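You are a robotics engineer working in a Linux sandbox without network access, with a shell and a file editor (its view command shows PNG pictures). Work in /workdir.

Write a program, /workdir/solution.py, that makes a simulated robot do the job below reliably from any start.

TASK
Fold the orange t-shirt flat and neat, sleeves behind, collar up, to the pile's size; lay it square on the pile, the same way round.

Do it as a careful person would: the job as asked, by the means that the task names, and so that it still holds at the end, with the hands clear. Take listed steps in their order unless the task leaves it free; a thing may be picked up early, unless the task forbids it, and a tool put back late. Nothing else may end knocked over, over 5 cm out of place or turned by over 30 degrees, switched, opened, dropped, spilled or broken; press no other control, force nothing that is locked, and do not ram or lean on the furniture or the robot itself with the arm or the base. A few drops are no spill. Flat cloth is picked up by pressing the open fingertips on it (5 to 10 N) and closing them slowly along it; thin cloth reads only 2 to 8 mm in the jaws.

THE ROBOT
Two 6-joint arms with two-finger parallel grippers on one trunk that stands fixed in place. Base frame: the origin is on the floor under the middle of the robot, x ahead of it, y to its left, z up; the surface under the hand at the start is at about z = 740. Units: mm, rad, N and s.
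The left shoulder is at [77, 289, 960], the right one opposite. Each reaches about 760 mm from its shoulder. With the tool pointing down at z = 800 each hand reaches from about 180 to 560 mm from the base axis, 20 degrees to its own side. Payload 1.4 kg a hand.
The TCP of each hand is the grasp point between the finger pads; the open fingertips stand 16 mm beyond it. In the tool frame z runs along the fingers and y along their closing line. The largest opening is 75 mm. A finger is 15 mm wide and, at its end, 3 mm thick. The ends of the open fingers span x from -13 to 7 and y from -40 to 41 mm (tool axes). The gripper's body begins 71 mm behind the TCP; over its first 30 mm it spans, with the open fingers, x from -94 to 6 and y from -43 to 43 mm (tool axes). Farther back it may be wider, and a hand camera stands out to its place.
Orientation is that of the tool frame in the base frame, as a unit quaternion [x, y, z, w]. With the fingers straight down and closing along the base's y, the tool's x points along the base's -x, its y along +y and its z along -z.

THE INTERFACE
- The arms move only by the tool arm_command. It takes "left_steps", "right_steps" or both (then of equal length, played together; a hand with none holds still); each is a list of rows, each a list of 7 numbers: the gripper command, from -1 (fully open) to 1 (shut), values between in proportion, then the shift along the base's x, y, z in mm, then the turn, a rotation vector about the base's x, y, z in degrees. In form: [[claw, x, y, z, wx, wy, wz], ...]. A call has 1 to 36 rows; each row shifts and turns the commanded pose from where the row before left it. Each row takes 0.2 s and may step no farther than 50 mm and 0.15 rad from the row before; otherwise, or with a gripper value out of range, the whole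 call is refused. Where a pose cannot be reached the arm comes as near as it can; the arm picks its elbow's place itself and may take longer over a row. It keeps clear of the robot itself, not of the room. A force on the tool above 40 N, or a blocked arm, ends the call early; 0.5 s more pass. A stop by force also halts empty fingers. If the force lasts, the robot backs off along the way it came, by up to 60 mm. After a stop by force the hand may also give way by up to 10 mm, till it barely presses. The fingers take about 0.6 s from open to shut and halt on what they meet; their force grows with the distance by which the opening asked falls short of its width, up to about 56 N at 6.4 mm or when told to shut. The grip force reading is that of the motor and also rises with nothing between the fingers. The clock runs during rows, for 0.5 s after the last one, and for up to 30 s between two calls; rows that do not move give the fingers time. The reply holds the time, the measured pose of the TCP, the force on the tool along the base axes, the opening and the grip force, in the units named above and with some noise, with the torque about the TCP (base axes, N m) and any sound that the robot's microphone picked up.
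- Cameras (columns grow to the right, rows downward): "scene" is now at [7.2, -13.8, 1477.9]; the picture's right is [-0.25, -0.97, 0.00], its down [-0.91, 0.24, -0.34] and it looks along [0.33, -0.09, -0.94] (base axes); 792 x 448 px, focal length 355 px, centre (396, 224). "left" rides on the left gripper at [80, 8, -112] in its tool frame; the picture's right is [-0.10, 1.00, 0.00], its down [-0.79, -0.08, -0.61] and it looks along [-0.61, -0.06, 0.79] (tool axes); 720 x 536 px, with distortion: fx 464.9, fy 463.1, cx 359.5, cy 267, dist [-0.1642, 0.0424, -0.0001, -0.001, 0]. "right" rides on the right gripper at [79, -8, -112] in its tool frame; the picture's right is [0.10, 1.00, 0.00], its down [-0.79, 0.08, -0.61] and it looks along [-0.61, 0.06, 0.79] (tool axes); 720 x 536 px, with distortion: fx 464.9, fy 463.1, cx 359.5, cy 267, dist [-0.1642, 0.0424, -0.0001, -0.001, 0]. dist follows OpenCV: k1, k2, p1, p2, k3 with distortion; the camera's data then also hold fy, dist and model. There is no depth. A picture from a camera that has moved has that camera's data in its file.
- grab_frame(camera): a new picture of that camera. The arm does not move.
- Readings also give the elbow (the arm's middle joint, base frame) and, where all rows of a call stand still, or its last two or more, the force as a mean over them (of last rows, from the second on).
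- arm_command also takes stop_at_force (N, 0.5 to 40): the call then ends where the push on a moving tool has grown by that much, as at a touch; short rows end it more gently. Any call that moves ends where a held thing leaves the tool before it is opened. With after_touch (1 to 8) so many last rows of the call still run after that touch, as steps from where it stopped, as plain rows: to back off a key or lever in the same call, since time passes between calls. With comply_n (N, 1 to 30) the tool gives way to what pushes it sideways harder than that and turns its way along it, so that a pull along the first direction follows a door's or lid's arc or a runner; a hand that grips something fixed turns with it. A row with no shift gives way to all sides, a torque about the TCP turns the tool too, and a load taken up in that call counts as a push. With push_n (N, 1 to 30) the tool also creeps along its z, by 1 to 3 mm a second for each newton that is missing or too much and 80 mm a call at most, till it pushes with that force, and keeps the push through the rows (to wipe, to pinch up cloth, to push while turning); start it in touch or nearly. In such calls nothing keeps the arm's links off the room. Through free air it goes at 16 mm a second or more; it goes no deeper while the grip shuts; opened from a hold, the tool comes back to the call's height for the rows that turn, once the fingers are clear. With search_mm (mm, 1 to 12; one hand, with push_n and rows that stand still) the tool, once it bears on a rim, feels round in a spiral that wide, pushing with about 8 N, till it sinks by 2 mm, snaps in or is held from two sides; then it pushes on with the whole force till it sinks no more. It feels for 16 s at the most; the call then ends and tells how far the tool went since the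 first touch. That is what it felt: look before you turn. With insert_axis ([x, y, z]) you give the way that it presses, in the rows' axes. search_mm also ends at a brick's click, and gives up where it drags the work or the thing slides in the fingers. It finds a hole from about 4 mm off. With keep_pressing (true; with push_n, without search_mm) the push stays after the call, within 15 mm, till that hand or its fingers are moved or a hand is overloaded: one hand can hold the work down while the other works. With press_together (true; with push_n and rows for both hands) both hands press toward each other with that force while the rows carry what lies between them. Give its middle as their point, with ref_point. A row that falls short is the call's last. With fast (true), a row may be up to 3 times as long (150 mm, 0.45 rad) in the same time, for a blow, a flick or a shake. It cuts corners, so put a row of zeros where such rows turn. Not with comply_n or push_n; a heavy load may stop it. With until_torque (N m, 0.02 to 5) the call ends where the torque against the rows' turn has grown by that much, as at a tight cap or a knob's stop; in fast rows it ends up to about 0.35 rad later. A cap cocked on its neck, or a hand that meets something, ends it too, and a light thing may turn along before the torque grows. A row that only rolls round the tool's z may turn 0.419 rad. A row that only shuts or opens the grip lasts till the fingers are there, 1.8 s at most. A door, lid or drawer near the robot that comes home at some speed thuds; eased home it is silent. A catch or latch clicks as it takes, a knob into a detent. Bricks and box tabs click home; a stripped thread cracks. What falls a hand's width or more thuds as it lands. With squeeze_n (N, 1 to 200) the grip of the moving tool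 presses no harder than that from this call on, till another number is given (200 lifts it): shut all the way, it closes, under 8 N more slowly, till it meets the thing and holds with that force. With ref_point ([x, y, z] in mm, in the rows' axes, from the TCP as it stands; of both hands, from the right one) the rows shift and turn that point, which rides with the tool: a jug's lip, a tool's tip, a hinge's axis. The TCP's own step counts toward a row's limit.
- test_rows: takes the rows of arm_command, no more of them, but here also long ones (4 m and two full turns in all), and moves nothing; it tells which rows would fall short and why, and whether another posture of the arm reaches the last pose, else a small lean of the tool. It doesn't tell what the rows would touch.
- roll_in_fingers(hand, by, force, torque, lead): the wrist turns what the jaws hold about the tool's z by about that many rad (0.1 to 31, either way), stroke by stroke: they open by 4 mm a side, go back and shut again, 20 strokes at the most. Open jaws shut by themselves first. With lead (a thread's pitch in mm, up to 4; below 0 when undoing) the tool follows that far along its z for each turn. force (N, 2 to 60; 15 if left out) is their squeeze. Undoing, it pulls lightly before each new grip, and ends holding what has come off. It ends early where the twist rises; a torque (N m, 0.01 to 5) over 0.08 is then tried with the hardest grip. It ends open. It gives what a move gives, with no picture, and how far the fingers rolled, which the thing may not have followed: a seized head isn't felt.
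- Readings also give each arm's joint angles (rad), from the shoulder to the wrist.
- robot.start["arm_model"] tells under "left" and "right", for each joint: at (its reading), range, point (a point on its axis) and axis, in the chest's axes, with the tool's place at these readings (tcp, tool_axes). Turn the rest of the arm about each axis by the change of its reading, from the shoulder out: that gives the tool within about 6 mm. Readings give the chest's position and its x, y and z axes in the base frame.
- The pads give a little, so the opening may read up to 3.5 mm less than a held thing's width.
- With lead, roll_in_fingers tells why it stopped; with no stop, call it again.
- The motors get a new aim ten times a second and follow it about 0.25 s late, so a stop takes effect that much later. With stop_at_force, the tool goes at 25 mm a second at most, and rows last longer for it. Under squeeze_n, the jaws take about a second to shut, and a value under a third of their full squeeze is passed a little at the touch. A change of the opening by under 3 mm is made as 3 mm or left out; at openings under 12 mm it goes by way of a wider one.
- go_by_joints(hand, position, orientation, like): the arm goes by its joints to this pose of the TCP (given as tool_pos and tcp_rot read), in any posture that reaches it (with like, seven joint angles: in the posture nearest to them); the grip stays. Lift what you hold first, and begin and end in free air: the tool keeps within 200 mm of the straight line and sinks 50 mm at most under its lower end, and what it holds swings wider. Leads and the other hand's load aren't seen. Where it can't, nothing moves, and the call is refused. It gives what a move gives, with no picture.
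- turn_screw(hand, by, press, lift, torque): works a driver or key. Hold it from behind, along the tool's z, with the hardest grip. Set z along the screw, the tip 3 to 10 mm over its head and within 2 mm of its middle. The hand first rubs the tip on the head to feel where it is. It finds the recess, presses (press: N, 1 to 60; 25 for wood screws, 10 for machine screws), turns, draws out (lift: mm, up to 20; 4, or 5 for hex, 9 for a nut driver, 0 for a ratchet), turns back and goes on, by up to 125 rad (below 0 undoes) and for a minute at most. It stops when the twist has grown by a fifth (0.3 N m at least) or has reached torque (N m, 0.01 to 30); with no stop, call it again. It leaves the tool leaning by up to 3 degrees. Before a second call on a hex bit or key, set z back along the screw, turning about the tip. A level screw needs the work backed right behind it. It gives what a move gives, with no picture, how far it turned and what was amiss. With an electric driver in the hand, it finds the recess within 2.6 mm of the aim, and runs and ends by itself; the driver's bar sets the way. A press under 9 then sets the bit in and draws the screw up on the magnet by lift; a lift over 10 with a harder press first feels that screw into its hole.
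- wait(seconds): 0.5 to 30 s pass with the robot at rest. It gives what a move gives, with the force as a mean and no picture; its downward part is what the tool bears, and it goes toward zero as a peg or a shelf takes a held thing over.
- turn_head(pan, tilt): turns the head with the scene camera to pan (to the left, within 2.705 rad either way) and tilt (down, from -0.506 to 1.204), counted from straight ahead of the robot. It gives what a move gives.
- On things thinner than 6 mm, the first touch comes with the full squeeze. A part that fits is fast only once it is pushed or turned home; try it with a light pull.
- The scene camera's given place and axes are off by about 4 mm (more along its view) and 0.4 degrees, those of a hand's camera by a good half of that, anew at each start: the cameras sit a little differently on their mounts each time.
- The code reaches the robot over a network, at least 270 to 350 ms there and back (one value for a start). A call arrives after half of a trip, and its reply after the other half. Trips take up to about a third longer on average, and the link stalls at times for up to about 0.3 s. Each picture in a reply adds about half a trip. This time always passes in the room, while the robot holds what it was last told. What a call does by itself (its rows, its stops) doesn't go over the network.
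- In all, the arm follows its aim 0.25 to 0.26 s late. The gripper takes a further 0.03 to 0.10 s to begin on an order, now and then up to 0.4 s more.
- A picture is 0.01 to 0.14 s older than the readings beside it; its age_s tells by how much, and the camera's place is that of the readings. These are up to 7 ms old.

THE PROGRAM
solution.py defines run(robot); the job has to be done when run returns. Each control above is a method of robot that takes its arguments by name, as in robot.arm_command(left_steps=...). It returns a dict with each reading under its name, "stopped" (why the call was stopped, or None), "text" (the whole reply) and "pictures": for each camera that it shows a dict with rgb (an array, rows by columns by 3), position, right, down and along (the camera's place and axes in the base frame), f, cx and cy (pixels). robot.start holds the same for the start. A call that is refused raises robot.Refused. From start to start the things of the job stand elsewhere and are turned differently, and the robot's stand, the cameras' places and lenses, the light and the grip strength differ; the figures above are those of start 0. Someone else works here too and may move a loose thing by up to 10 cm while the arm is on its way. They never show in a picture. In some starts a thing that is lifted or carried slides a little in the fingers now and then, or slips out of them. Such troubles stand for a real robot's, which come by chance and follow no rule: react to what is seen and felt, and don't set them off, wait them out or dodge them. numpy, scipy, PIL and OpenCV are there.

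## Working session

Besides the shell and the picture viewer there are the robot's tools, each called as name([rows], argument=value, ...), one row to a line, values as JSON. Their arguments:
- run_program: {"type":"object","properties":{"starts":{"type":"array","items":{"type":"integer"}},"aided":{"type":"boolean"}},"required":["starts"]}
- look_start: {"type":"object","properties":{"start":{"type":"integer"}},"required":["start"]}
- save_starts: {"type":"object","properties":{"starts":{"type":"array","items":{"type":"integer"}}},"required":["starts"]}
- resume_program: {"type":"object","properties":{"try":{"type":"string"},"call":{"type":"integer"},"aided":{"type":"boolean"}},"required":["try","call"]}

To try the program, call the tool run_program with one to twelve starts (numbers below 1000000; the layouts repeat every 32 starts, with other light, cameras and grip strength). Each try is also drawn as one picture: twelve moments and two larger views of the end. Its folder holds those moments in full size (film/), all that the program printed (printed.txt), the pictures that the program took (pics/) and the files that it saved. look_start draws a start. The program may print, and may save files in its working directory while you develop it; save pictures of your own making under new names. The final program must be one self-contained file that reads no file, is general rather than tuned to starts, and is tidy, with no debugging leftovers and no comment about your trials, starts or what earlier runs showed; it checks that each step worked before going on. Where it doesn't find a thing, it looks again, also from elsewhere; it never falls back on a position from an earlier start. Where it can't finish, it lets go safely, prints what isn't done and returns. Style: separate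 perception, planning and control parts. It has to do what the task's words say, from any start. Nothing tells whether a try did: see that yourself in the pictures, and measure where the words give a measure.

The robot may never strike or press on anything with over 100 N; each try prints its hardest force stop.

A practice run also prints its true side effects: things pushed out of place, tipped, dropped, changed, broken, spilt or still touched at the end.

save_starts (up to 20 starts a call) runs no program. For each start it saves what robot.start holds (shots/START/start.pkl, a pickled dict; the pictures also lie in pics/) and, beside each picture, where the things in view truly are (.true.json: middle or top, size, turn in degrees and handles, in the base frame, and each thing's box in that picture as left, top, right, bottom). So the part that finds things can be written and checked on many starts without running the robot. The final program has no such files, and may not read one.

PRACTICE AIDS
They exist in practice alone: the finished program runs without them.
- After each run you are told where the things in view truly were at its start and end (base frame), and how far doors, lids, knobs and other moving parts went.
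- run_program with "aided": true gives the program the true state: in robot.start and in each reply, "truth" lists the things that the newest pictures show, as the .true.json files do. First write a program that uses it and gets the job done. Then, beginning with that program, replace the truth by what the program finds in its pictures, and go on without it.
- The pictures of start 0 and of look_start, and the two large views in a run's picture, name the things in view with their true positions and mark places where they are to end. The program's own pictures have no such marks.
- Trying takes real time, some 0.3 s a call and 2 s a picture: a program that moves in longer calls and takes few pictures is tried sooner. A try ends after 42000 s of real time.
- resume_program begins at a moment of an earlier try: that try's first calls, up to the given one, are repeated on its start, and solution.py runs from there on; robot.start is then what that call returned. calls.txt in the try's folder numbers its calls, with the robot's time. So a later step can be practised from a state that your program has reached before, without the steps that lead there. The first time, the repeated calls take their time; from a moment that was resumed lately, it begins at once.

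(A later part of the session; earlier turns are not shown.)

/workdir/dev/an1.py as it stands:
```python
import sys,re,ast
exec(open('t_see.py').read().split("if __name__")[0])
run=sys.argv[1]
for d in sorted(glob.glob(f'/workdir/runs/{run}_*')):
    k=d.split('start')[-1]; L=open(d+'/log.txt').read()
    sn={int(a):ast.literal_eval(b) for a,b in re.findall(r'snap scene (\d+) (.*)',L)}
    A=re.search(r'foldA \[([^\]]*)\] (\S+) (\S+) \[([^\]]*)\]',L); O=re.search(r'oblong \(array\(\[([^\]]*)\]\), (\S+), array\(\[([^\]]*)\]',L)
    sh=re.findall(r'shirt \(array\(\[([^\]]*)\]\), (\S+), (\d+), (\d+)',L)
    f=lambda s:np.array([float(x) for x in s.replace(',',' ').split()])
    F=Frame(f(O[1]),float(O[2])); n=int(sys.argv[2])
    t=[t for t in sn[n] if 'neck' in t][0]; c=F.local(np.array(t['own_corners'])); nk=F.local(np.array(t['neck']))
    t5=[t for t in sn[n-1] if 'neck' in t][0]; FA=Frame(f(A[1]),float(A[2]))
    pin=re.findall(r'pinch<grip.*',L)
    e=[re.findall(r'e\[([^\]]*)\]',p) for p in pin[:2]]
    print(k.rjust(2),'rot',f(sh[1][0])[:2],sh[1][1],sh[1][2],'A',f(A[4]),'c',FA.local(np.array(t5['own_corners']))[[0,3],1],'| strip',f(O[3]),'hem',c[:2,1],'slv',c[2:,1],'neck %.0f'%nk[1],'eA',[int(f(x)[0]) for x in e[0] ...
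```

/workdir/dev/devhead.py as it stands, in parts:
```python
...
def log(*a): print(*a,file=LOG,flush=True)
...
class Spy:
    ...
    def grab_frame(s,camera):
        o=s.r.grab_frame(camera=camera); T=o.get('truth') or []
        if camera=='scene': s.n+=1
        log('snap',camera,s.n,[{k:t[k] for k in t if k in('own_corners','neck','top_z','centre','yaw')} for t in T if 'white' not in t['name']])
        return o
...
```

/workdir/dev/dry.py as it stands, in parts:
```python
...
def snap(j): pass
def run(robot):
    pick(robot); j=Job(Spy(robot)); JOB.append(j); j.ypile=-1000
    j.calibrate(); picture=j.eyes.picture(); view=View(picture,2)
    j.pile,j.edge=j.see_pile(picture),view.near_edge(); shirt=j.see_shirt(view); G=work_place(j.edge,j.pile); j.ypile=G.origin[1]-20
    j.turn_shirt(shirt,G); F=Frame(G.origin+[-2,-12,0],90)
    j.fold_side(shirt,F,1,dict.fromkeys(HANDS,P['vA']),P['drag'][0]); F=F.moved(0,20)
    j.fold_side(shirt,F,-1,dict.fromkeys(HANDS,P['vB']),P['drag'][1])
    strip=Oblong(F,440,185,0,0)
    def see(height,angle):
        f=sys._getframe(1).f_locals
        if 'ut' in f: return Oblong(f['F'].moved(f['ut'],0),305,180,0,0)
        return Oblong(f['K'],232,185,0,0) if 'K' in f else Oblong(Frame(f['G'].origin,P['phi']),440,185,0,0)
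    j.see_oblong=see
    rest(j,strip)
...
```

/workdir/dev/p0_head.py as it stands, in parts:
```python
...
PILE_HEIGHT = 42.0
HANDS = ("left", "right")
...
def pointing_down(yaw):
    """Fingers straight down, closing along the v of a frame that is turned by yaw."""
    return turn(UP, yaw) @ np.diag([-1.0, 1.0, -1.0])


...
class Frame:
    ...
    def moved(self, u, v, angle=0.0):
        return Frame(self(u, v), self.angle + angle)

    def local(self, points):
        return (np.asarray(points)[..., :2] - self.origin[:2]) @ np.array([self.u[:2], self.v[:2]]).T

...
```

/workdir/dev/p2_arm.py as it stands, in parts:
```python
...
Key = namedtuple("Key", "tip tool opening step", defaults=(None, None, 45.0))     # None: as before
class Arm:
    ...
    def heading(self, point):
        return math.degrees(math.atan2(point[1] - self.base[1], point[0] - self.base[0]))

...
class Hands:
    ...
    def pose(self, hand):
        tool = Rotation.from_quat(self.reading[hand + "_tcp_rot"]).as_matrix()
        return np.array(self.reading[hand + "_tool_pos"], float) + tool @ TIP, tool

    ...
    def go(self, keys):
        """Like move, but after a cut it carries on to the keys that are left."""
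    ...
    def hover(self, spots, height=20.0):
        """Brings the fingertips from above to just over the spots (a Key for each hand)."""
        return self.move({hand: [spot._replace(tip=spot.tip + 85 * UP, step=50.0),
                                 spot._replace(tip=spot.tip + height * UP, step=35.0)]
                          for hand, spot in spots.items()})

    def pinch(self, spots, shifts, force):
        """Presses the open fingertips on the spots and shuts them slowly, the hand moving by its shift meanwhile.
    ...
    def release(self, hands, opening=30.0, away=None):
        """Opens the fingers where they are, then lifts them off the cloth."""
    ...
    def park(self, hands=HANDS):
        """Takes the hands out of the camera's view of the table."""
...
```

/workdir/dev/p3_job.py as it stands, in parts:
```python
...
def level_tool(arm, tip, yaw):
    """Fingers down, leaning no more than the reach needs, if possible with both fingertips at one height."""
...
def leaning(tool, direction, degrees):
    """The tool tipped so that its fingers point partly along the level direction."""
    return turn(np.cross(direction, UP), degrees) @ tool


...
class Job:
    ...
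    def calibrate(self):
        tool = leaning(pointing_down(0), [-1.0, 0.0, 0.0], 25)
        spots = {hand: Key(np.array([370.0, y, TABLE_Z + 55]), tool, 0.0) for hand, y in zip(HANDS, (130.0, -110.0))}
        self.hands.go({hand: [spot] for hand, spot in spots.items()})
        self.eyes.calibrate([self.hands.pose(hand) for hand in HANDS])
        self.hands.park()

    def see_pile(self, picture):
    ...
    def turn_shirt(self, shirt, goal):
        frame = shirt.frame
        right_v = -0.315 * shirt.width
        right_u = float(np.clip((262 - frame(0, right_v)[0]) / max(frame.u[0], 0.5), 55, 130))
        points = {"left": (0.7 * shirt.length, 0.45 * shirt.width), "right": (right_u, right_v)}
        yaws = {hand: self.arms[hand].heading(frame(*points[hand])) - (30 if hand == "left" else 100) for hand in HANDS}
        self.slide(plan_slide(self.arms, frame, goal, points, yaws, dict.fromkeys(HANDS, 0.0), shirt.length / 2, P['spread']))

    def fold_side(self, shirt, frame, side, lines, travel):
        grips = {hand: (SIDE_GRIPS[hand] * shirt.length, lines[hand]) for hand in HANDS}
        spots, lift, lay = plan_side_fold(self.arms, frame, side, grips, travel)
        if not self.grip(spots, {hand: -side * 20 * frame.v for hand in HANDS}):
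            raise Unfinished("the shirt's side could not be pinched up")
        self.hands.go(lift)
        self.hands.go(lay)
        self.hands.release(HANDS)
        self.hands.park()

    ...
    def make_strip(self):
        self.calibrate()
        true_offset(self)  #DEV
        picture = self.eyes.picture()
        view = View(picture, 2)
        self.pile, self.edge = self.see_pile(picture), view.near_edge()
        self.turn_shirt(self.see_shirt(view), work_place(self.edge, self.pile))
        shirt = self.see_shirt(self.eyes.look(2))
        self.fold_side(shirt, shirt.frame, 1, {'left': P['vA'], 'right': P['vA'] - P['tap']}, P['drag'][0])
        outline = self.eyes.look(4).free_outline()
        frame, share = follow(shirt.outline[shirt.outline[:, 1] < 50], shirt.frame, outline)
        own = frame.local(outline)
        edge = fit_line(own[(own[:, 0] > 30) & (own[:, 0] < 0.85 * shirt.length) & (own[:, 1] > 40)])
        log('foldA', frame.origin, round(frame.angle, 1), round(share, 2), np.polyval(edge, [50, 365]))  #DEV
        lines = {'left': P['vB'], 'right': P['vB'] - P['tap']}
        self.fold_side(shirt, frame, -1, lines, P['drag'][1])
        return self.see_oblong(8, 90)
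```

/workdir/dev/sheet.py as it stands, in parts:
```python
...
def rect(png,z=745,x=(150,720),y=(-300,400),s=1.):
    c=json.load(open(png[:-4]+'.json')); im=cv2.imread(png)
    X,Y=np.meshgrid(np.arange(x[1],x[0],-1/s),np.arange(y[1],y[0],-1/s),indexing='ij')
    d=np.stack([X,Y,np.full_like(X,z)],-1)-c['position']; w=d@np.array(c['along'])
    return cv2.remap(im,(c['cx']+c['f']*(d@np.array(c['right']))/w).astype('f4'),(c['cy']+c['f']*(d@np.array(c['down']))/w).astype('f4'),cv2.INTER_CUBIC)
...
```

View /tmp/s.png

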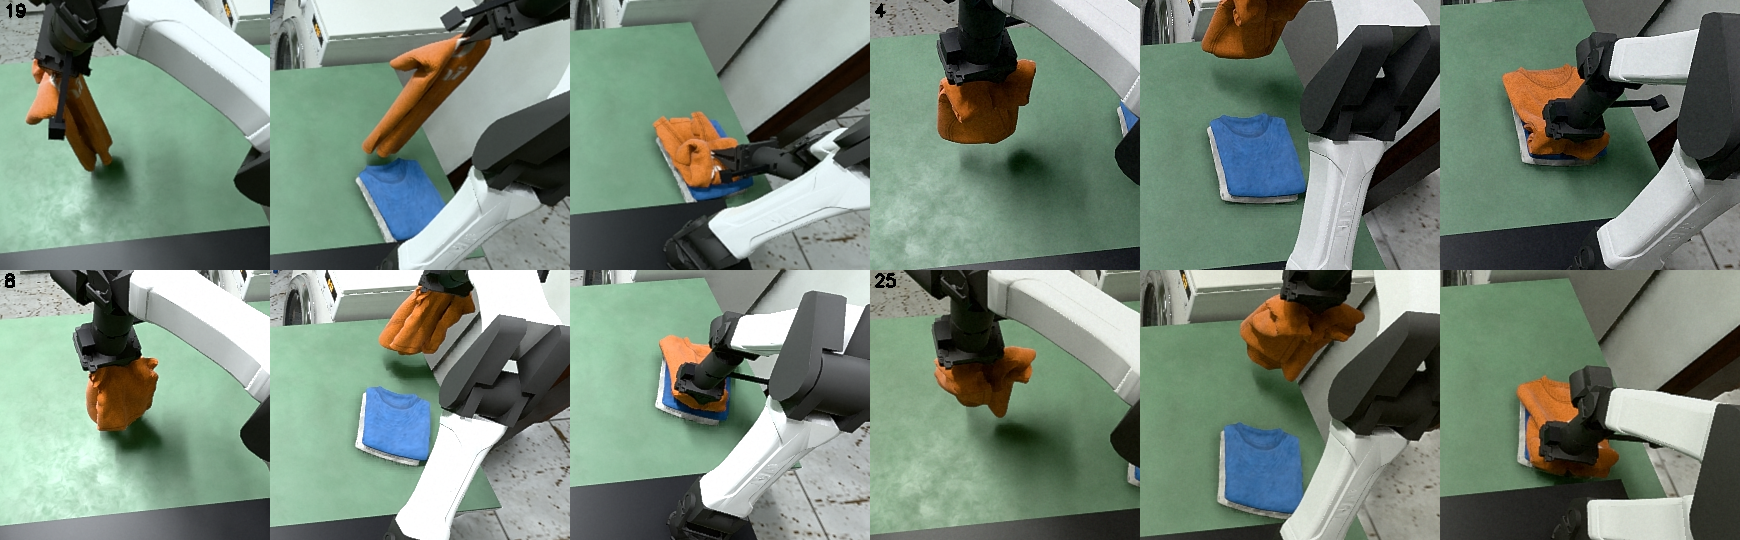

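```bash
cd /workdir/dev; sed -i 's/^    sn=/    if "foldA" not in L: continue\n    sn=/' an1.py; python an1.py 013 6 | sed 's/np.float64//'; python - <<'E'
import cv2,glob,numpy as np
from sheet import *
rows=[]
for k in (29,24,13,6,22,3,4,8,25,1):
    P=sorted(glob.glob(f'/workdir/runs/013_start{k}/pics/*_scene.png'))
    y0=-140 if k==3 else -250
    ims=[np.rot90(rect(P[i],x=x,y=(y0,y0+540),s=.55),-1) for i,x in ((5,(240,660)),(6,(270,520)))]
    im=np.hstack(ims).copy(); cv2.putText(im,str(k),(4,16),0,.55,(0,0,0),2); rows.append(im)
cv2.imwrite('/tmp/s.png',np.vstack([np.hstack(rows[i:i+5]) for i in range(0,10,5)]))
E
```

```text
 1 rot [ 402. -194.] (88.6) 439 A [90. 92.] c [ 36. -42.] | strip [440. 167.  -0.   9.] hem [  3. -26.] slv [ 65. -81.] neck 7 eA [-4, -3] eB [20, 25]
13 rot [ 408. -199.] (90.0) 446 A [ 94. 105.] c [ 46. -20.] | strip [434. 186.  -5.  11.] hem [ 45. -48.] slv [ 32. -42.] neck -0 eA [-3, -5] eB [18, 20]
19 rot [ 390. -216.] (86.2) 442 A [90. 88.] c [ 47. -44.] | strip [440. 165.  -2.  14.] hem [ 26. -36.] slv [ 44. -79.] neck 1 eA [-5, -6] eB [23, 20]
22 rot [ 437. -164.] (95.2) 442 A [103.  97.] c [ 67. -29.] | strip [432. 170.  -3.   9.] hem [41. -9.] slv [ 42. -57.] neck -1 eA [-3, -1] eB [18, 20]
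24 rot [ 419. -186.] (90.7) 448 A [98. 86.] c [ 49. -53.] | strip [440. 166.   1.   8.] hem [ -3. -29.] slv [ 63. -86.] neck 16 eA [-4, -3] eB [24, 21]
25 rot [ 423. -202.] (94.9) 445 A [ 91. 102.] c [ 39. -18.] | strip [433. 169.  -1.   6.] hem [30.  3.] slv [ 28. -55.] neck -6 eA [-3, -5] eB [19, 19]
29 rot [ 408. -185.] (90.0) 450 A [ 89. 100.] c [ 42. -36.] | strip [440. 166.  -2.   9.] hem [  7. -36.] slv [ 43. -77.] neck -8 eA [-3, -5] eB [27, 19]
 3 rot [419. -98.] (91.0) 446 A [87. 89.] c [ 57. -42.] | strip [432. 171.  -1.  11.] hem [ 41. -27.] slv [ 66. -69.] neck 17 eA [-4, -4] eB [22, 20]
 4 rot [ 404. -206.] (89.0) 441 A [94. 94.] c [ 49. -32.] | strip [441. 163.  -2.   9.] hem [ 24. -19.] slv [ 53. -68.] neck -2 eA [-4, -5] eB [20, 24]
 6 rot [ 397. -204.] (87.5) 436 A [85. 83.] c [ 30. -49.] | strip [437. 163.  -2.   9.] hem [ 13. -39.] slv [ 57. -77.] neck 19 eA [-3, -3] eB [18, 28]
 8 rot [ 415. -203.] (90.7) 437 A [101.  89.] c [ 63. -39.] | strip [430. 160.   1.   7.] hem [6. 2.] slv [ 33. -76.] neck 8 eA [-3, -7] eB [20, 19]
```

View /tmp/s.png

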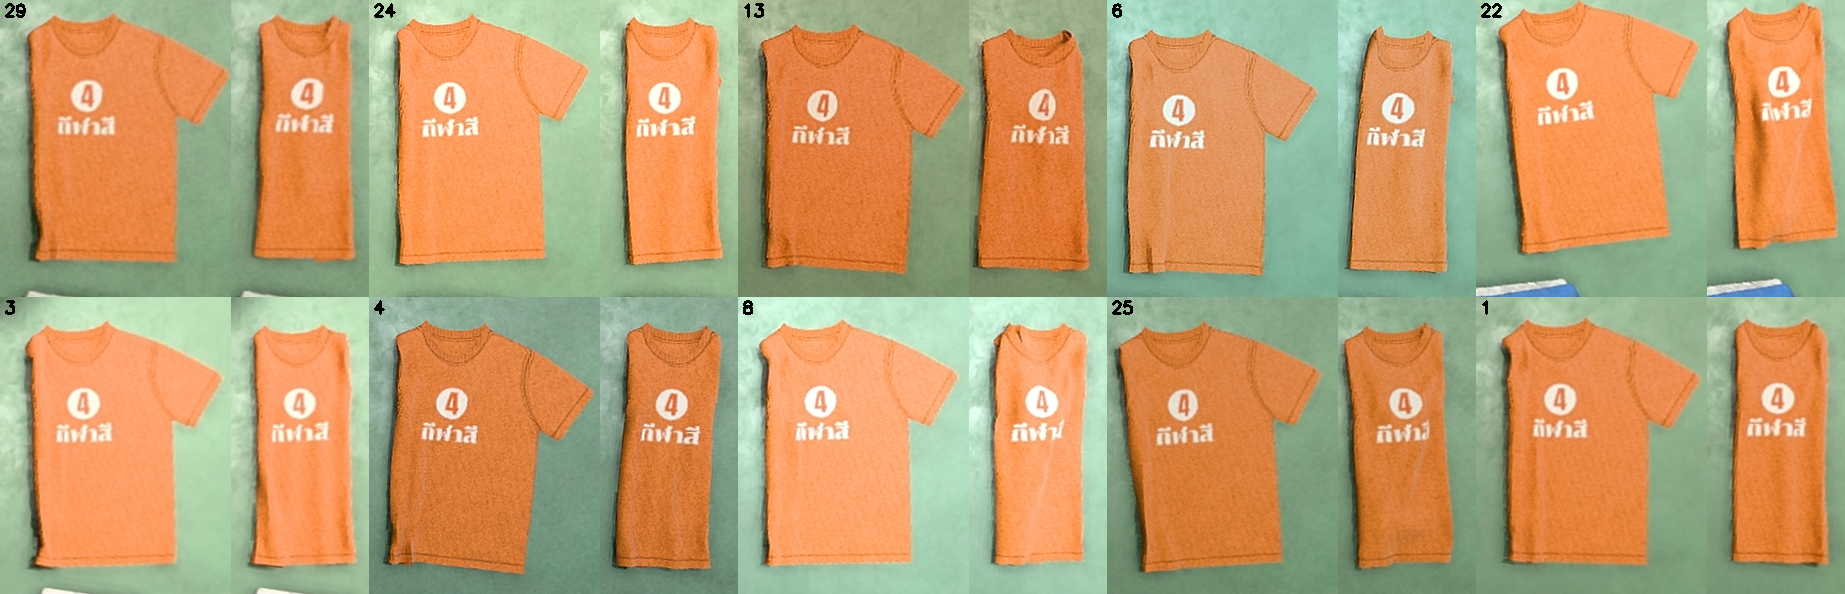

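```bash
cd /workdir/dev; python - <<'E'
s=open('p3_job.py').read()
s=s.replace('''        points = {"left": (0.7 * shirt.length, 0.45 * shirt.width), "right": (right_u, right_v)}
        yaws = {hand: self.arms[hand].heading(frame(*points[hand])) - (30 if hand == "left" else 100) for hand in HANDS}
''','''        left_v = 0.45 * shirt.width
        left_u = float(np.clip((605 - frame(0, left_v)[0]) / max(frame.u[0], 0.5), 0.6 * shirt.length, 0.7 * shirt.length))
        points = {"left": (left_u, left_v), "right": (right_u, right_v)}
        yaws = {hand: self.arms[hand].heading(frame(*points[hand])) - (45 if hand == "left" else 100) for hand in HANDS}
''')
s=s.replace("{'left': P['vA'], 'right': P['vA'] - P['tap']}","dict(zip(HANDS, P['vA']))").replace("{'left': P['vB'], 'right': P['vB'] - P['tap']}","dict(zip(HANDS, P['vB']))")
s=s.replace('''        self.hands.go(lift)
        self.hands.go(lay)
''','''        snap(self)  #DEV
        self.hands.go(lift)
        self.hands.go(lay)
        snap(self)  #DEV
''')
s=s.replace('''        self.calibrate()
        true_offset''','''        self.hands.park()
        true_offset''')
open('p3_job.py','w').write(s)
s=open('fake.py').read()
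s=s.replace("                if e>2:","                c=p+R.apply([80,0,-112])\n                if c[2]<775: print('camera low',s.n,'t=%.1f'%s.st['time'],h,c.round())\n                if e>2:")
open('fake.py','w').write(s)
E
cat > e9.py <<'E'
def hang_to_pile(j,strip,pile):
    F=strip.frame; H=j.hands; h='right'; arm=j.arms[h]; Q=pile.frame.moved(pile.length/2-114.5,0); top=PILE_HEIGHT; w=P['wc']
    up=strip.length-P['lc']; tip=F(up,0,2); out=np.append(tip[:2]-arm.base,0); out/=np.linalg.norm(out)
    R=level_tool(arm,tip,F.angle-90); spot={h:Key(tip-8*out,R,w)}
    H.hover(spot); j.eyes.robot.grab_frame(camera='right'); snap(j)
    H.pinch(spot,{h:np.zeros(3)},P['fc']); j.eyes.robot.grab_frame(camera='right'); snap(j)
    u,v=F.local(H.pose(h)[0]); log('got',u-up,v)
    H.go({h:[Key(F(u,v,40),R,None,25.),Key(F(u+P['fwd'],v,290),R,None,P['rise'])]}); snap(j)
    yaw=max(Q.angle-90,arm.heading(Q(0,0))-112); R=pointing_down(yaw); keys=[]; end=w/2-20
    for s,z,lean,st in P['path']+[(end+a,b,c,d) for a,b,c,d in P['last']]:
        tip=Q(s,0,top+z); lean=min(lean,float(np.interp(tip[0],[193,215,260,330],[-22,0,0,45])))
        keys.append(Key(tip,leaning(R,Q.u,lean),None,st))
    H.go({h:keys[:1]}); snap(j); H.go({h:keys[1:]}); snap(j)
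    H.release([h],P['wr'],{h:np.array([20.,0,0])}); H.park([h]); snap(j)
PC=[(325,250,0,35.),(315,190,0,25.),(165,100,0,28.)]
PD=[(290,250,0,35.),(270,205,0,25.),(150,150,0,25.),(70,90,0,25.)]
PE=[(325,250,0,35.),(315,190,0,25.),(200,90,0,28.),(120,45,0,25.)]
L0=[(30,28,0,25.),(0,18,0,15.)]
L1=[(25,40,30,25.),(0,16,45,15.)]
L2=[(-5,55,0,25.),(0,18,0,12.)]
D=dict(top=(205,150),vA=(102,91),vB=(90,76),drag=(28,10),spread=6,lc=226,wc=60.,wr=50.,fc=9,fwd=15,rise=35.,path=PC,last=L0)
N=dict(vA=(98,86),vB=(87,72)); Wd=dict(vA=(104,97),vB=(92,83)); Tp=dict(vA=(106,84),vB=(94,70))
VAR={29:dict(),
     24:dict(wc=70.,last=L1),
     13:dict(N,wc=50.),
     6:dict(Wd,wc=70.,path=PD),
     22:dict(Tp,last=L2),
     11:dict(Tp,wc=70.,last=L1,path=PE),
     3:dict(N,wc=70.,path=PD,last=L2),
     4:dict(Wd,rise=22.,path=PE,last=L1),
     8:dict(Wd,wc=50.,last=L2,drag=(28,22)),
     25:dict(drag=(28,22),path=PD,wr=70.),
     1:dict(N,drag=(28,22),path=PE,wr=35.),
     19:dict(Tp,wc=75.,fc=12,wr=70.)}
HEM={29:(205,40),1:(254,120),25:(205,58),13:(207,-10),4:(193,27),6:(231,7),22:(220,104),24:(240,82),19:(172,2),11:(349,71),8:(266,-46),3:(306,91)}
P={}
def pick(robot):
    t=next(t for t in robot.start['truth'] if 'orange' in t['name']); hem=np.mean(t['own_corners'][:2],0)[:2]
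    P.update({**D,**VAR[min(HEM,key=lambda k:np.linalg.norm(hem-HEM[k]))]}); log(P)
def rest(j,strip): hang_to_pile(j,strip,j.pile)
def run(robot):
    pick(robot); j=Job(Spy(robot))
    try: rest(j,j.make_strip())
    except Unfinished as e: log('UNFINISHED',e); print('unfinished:',e)
E
sed -i "s/dict.fromkeys(HANDS,P\['vA'\])/dict(zip(HANDS,P['vA']))/; s/dict.fromkeys(HANDS,P\['vB'\])/dict(zip(HANDS,P['vB']))/" dry.py
cat p0_head.py p1_see.py p2_arm.py p3_job.py devhead.py e9.py dry.py > ../solution.py; python fake.py 29 24 13 6 22 11 3 4 8 25 1 19 2>&1 | tail -40; grep -c "no reach" log.txt; cat p0_head.py p1_see.py p2_arm.py p3_job.py devhead.py e9.py > ../solution.py
```

```text
29 time 77
24 time 81
13 time 76
6 time 76
22 time 77
11 time 77
3 time 79
4 time 78
8 time 80
25 time 77
1 time 78
19 time 77
0
```

```bash
cd /workdir/dev; wc -l *.py; cat p0_head.py p1_see.py
```

```text
    16 an1.py
    79 core.py
    29 devhead.py
   117 devlib.py
    67 devlib2.py
    26 dry.py
    20 e1.py
    26 e2.py
    25 e3.py
    21 e4.py
    18 e5.py
    28 e6.py
   124 e7.py
   104 e8.py
    44 e9.py
    42 fake.py
    39 kin.py
    50 lib0.py
    62 lib1.py
    73 p0_head.py
   199 p1_see.py
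   199 p2_arm.py
   154 p3_job.py
    20 sheet.py
   744 sol_e7.py
    18 t_see.py
    25 vis.py
  2369 total
"""Fold a T-shirt (sides and sleeves behind, then in half) and lay it on the pile.

Units are mm and degrees. A Frame on a garment has u from its lower edge toward the collar
and v to the left of that.
"""
import math
import re
from collections import namedtuple

import cv2
import numpy as np
from scipy.optimize import minimize
from scipy.spatial import cKDTree
from scipy.spatial.transform import Rotation

TABLE_Z = 740.0
PILE_HEIGHT = 42.0
HANDS = ("left", "right")
FULL_OPENING = 75.0
TIP = np.array([-3.0, 0.0, 16.0])      # middle of the fingertips, in tool axes
UP = np.array([0.0, 0.0, 1.0])


class Unfinished(Exception):
    """The job cannot be carried on; the message says what is not done."""


# ---------------------------------------------------------------- geometry

def turn(axis, degrees):
    axis = np.asarray(axis, float)
    return cv2.Rodrigues(axis * math.radians(degrees) / np.linalg.norm(axis))[0]


def rotvec(matrix):
    return Rotation.from_matrix(matrix).as_rotvec()


def pointing_down(yaw):
    """Fingers straight down, closing along the v of a frame that is turned by yaw."""
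    return turn(UP, yaw) @ np.diag([-1.0, 1.0, -1.0])


def wrapped(degrees):
    return (degrees + 180.0) % 360.0 - 180.0


class Frame:
    """A level frame; calling it gives the base-frame point at (u, v, height over the table)."""

    def __init__(self, origin, angle):
        self.origin = np.array([origin[0], origin[1], TABLE_Z])
        self.angle = wrapped(angle)
        self.u, self.v, _ = turn(UP, angle).T

    def __call__(self, u, v, height=0.0):
        return self.origin + u * self.u + v * self.v + height * UP

    def moved(self, u, v, angle=0.0):
        return Frame(self(u, v), self.angle + angle)

    def local(self, points):
        return (np.asarray(points)[..., :2] - self.origin[:2]) @ np.array([self.u[:2], self.v[:2]]).T

    def placed(self, points):
        return points @ np.array([self.u[:2], self.v[:2]]) + self.origin[:2]

    def toward(self, other, part, pivot):
        """The frame on its way to the other one, its point (pivot, 0) going in a straight line."""
        middle = (1 - part) * self(pivot, 0) + part * other(pivot, 0)
        return Frame(middle, self.angle + part * wrapped(other.angle - self.angle)).moved(-pivot, 0)


# ---------------------------------------------------------------- perception

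VIEW_X, VIEW_Y, VIEW_STEP = (140.0, 900.0), (-720.0, 640.0), 2.0

Shirt = namedtuple("Shirt", "frame length width outline")      # outline in the frame's own axes
Oblong = namedtuple("Oblong", "frame length width taper bulge")


def square(size):
    return np.ones((size, size), np.uint8)


class View:
    """A scene picture resampled on a level plane (rows along x, columns along y), split by colour."""

    def __init__(self, picture, height):
        x = np.arange(*VIEW_X, VIEW_STEP, dtype=np.float32)[:, None]
        y = np.arange(*VIEW_Y, VIEW_STEP, dtype=np.float32)[None, :]
        eye = np.asarray(picture["position"], float)

        def along(name):
            axis = picture[name]
            return (x - eye[0]) * axis[0] + (y - eye[1]) * axis[1] + (TABLE_Z + height - eye[2]) * axis[2]

        depth = along("along")
        column = (picture["cx"] + picture["f"] * along("right") / depth).astype(np.float32)
        row = (picture["cy"] + picture["f"] * along("down") / depth).astype(np.float32)
        image = cv2.remap(np.ascontiguousarray(picture["rgb"]), column, row, cv2.INTER_LINEAR)
        self.image = cv2.blur(image.astype(np.float32), (2, 2))
        r, g, b = cv2.split(self.image)
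        self.orange = (r > 1.15 * g) & (r > 1.4 * b) & (r > 50)
        self.blue = (b > 1.2 * g) & (b > 1.6 * r) & (b > 60)
        self.table = (g > 1.08 * r) & (g > 1.04 * b) & (g > 35)

    @staticmethod
    def contour(mask, least_area):
        """Row and column of the pixels round the largest patch of the mask, or None."""
        mask = cv2.morphologyEx(mask.astype(np.uint8), cv2.MORPH_OPEN, square(3))
        contours = cv2.findContours(mask, cv2.RETR_EXTERNAL, cv2.CHAIN_APPROX_NONE)[0]
        largest = max(contours, key=cv2.contourArea, default=None)
        if largest is None or cv2.contourArea(largest) * VIEW_STEP ** 2 < least_area:
            return None
        return largest[:, 0, ::-1]

    @staticmethod
    def points(pixels):
        return (pixels - 0.5) * VIEW_STEP + [VIEW_X[0], VIEW_Y[0]]

    def outline(self, mask, least_area=12000):
        pixels = self.contour(mask, least_area)
        return None if pixels is None else self.points(pixels)

    def free_outline(self):
        """The part of the shirt's outline that borders on the table, not on something in front of it."""
        pixels = self.contour(self.orange, 6000)
        if pixels is None:
            return None
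        other = cv2.morphologyEx((~self.orange & ~self.table).astype(np.uint8), cv2.MORPH_OPEN, square(5))
        free = pixels[cv2.dilate(other, square(9))[pixels[:, 0], pixels[:, 1]] == 0]
        return self.points(free) if len(free) > 40 else None

    def near_edge(self):
        """The x at which the table top comes into sight in front of the robot."""
        ahead = slice(int((-150 - VIEW_Y[0]) / VIEW_STEP), int((300 - VIEW_Y[0]) / VIEW_STEP))
        covered = (self.table | self.orange)[:, ahead].mean(axis=1) > 0.9
        return VIEW_X[0] + VIEW_STEP * np.argmax(covered)


def fit_line(points):
    """Slope and offset of the second coordinate over the first, leaving out stray points."""
    kept = points
    for _ in range(3):
        line = np.polyfit(kept[:, 0], kept[:, 1], 1)
        miss = np.abs(np.polyval(line, points[:, 0]) - points[:, 1])
        kept = points[miss <= max(2.0, 2.0 * np.median(miss))]
    return line


def find_shirt(view):
    """The spread-out shirt, by the mirror axis of its outline; None if there is no such shape."""
    outline = view.free_outline()
    if outline is None:
        return None
    tree, middle = cKDTree(outline), (outline.max(axis=0) + outline.min(axis=0)) / 2

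    def frame_at(axis):
        return Frame(middle, axis[0]).moved(0, axis[1])

    def asymmetry(axis, cap):
        frame = frame_at(axis)
        return np.minimum(tree.query(frame.placed(frame.local(outline[::8]) * [1, -1]))[0], cap).mean()

    axis = min(((angle, shift) for angle in range(0, 180, 5) for shift in (-25, 0, 25)),
               key=lambda guess: asymmetry(guess, 40))
    for cap in (30, 8):
        simplex = np.array(axis) + [[0, 0], [cap / 8, 0], [0, cap / 2]]
        axis = minimize(asymmetry, axis, (cap,), "Nelder-Mead", options={"initial_simplex": simplex, "xatol": 0.1}).x
    frame = frame_at(axis)
    u, v = frame.local(outline).T
    if u[np.argmax(np.abs(v))] < (u.min() + u.max()) / 2:
        frame, u, v = frame.moved(0, 0, 180), -u, -v
    length = u.max() - u.min()
    body = np.abs(v[(u > u.min() + 0.1 * length) & (u < u.min() + 0.5 * length)])
    if asymmetry(axis, 8) > 5.5 or len(body) < 40 or np.abs(v).max() < 1.2 * np.median(body):
        return None
    hem = u[(u < u.min() + 25) & (np.abs(v) < 0.8 * np.median(body))]
    frame = frame.moved(np.median(hem) if len(hem) > 20 else u.min(), 0)
    own = frame.local(outline)
    return Shirt(frame, own[:, 0].max(), 2 * np.median(body), own)


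def follow(shape, frame, outline):
    """The frame shifted and turned till the shape (in its axes) lies on the outline, and the share that does."""
    tree = cKDTree(outline)
    shape = shape[::4]
    for reach in (80, 50, 30, 30, 20, 20, 12, 12, 8, 8, 8):
        distance, index = tree.query(frame.placed(shape))
        near = distance < reach
        if near.sum() < 10:
            return frame, 0.0
        own, seen = shape[near], outline[index[near]]
        a, b = own - own.mean(axis=0), seen - seen.mean(axis=0)
        angle = math.degrees(math.atan2(np.sum(a[:, 0] * b[:, 1] - a[:, 1] * b[:, 0]), np.sum(a * b)))
        frame = Frame(seen.mean(axis=0), angle).moved(*-own.mean(axis=0))
    return frame, np.mean(tree.query(frame.placed(shape))[0] < 10)


def find_oblong(outline, angle):
    """A folded garment whose collar points roughly along angle; the frame is in the middle of its lower edge."""
    if outline is None:
        return None
    middle, _, tilt = cv2.minAreaRect(outline.astype(np.float32))
    frame = Frame(middle, (tilt - angle + 45) % 90 - 45 + angle)
    own = frame.local(outline)
    half = own.max(axis=0)
    sides = [own[(np.abs(own[:, 0] + 0.08 * half[0]) < 0.72 * half[0]) & (side * own[:, 1] > 0)] for side in (1, -1)]
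    if min(len(side) for side in sides) < 20:
        return None
    left, right = (fit_line(side) for side in sides)
    frame = frame.moved(0, (left[1] + right[1]) / 2, math.degrees(math.atan((left[0] + right[0]) / 2)))
    u, v = frame.local(outline).T
    width = left[1] - right[1]
    lower = u[(u < 0) & (np.abs(v) < 0.4 * width)]
    if len(lower) < 10:
        return None
    start = np.percentile(lower, 35)
    bulge = max(np.abs(v).max() - width / 2, start - u.min())
    return Oblong(frame.moved(start, 0), u.max() - start, width, math.degrees(left[0] - right[0]), bulge)


def find_fingertip(picture, tip, tool):
    """Where the shut fingers, read to be at tip, appear to end on the level plane through them; or None."""
    height = tip[2] - TABLE_Z
    image = View(picture, height).image.max(axis=2)
    row, column = np.round((tip[:2] - [VIEW_X[0], VIEW_Y[0]]) / VIEW_STEP).astype(int)
    patch = cv2.resize(image[row - 20:row + 21, column - 20:column + 21], None, fx=4, fy=4,
                       interpolation=cv2.INTER_CUBIC)
    dark = patch < 0.6 * np.percentile(patch, 2) + 0.4 * np.percentile(patch, 55)
    pixels = View.contour(dark, 4000)
    if pixels is None:
        return None
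    points = View.points((pixels - 1.5) / 4 + [row - 20, column - 20])
    sight = tip - picture["position"]
    forward = (tool[:, 2] - sight * tool[2, 2] / sight[2])[:2]
    ahead = points @ forward / np.linalg.norm(forward)
    seen = points[ahead > ahead.max() - 3].mean(axis=0)
    return seen if np.linalg.norm(seen - tip[:2]) < 25 else None


class Eyes:
    """The scene camera, with its place corrected so that it agrees with the hands."""

    def __init__(self, robot):
        self.robot = robot
        self.offset = np.zeros(3)
        self.face()

    def face(self, pan=-0.1, tilt=1.1):
        self.robot.turn_head(pan=pan, tilt=tilt)

    def picture(self):
        picture = dict(self.robot.grab_frame(camera="scene")["pictures"]["scene"])
        picture["position"] = np.asarray(picture["position"], float) - self.offset
        return picture

    def look(self, height):
        return View(self.picture(), height)

    def calibrate(self, poses):
        """Takes out the offset between the shut fingertips as read and as seen."""
        picture = self.picture()
        seen = [(find_fingertip(picture, tip, tool), tip[:2]) for tip, tool in poses]
        offsets = [point - tip for point, tip in seen if point is not None]
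        log('calibration', offsets)  #DEV
        if offsets:
            self.offset[:2] += np.mean(offsets, axis=0)
        return bool(offsets)
```

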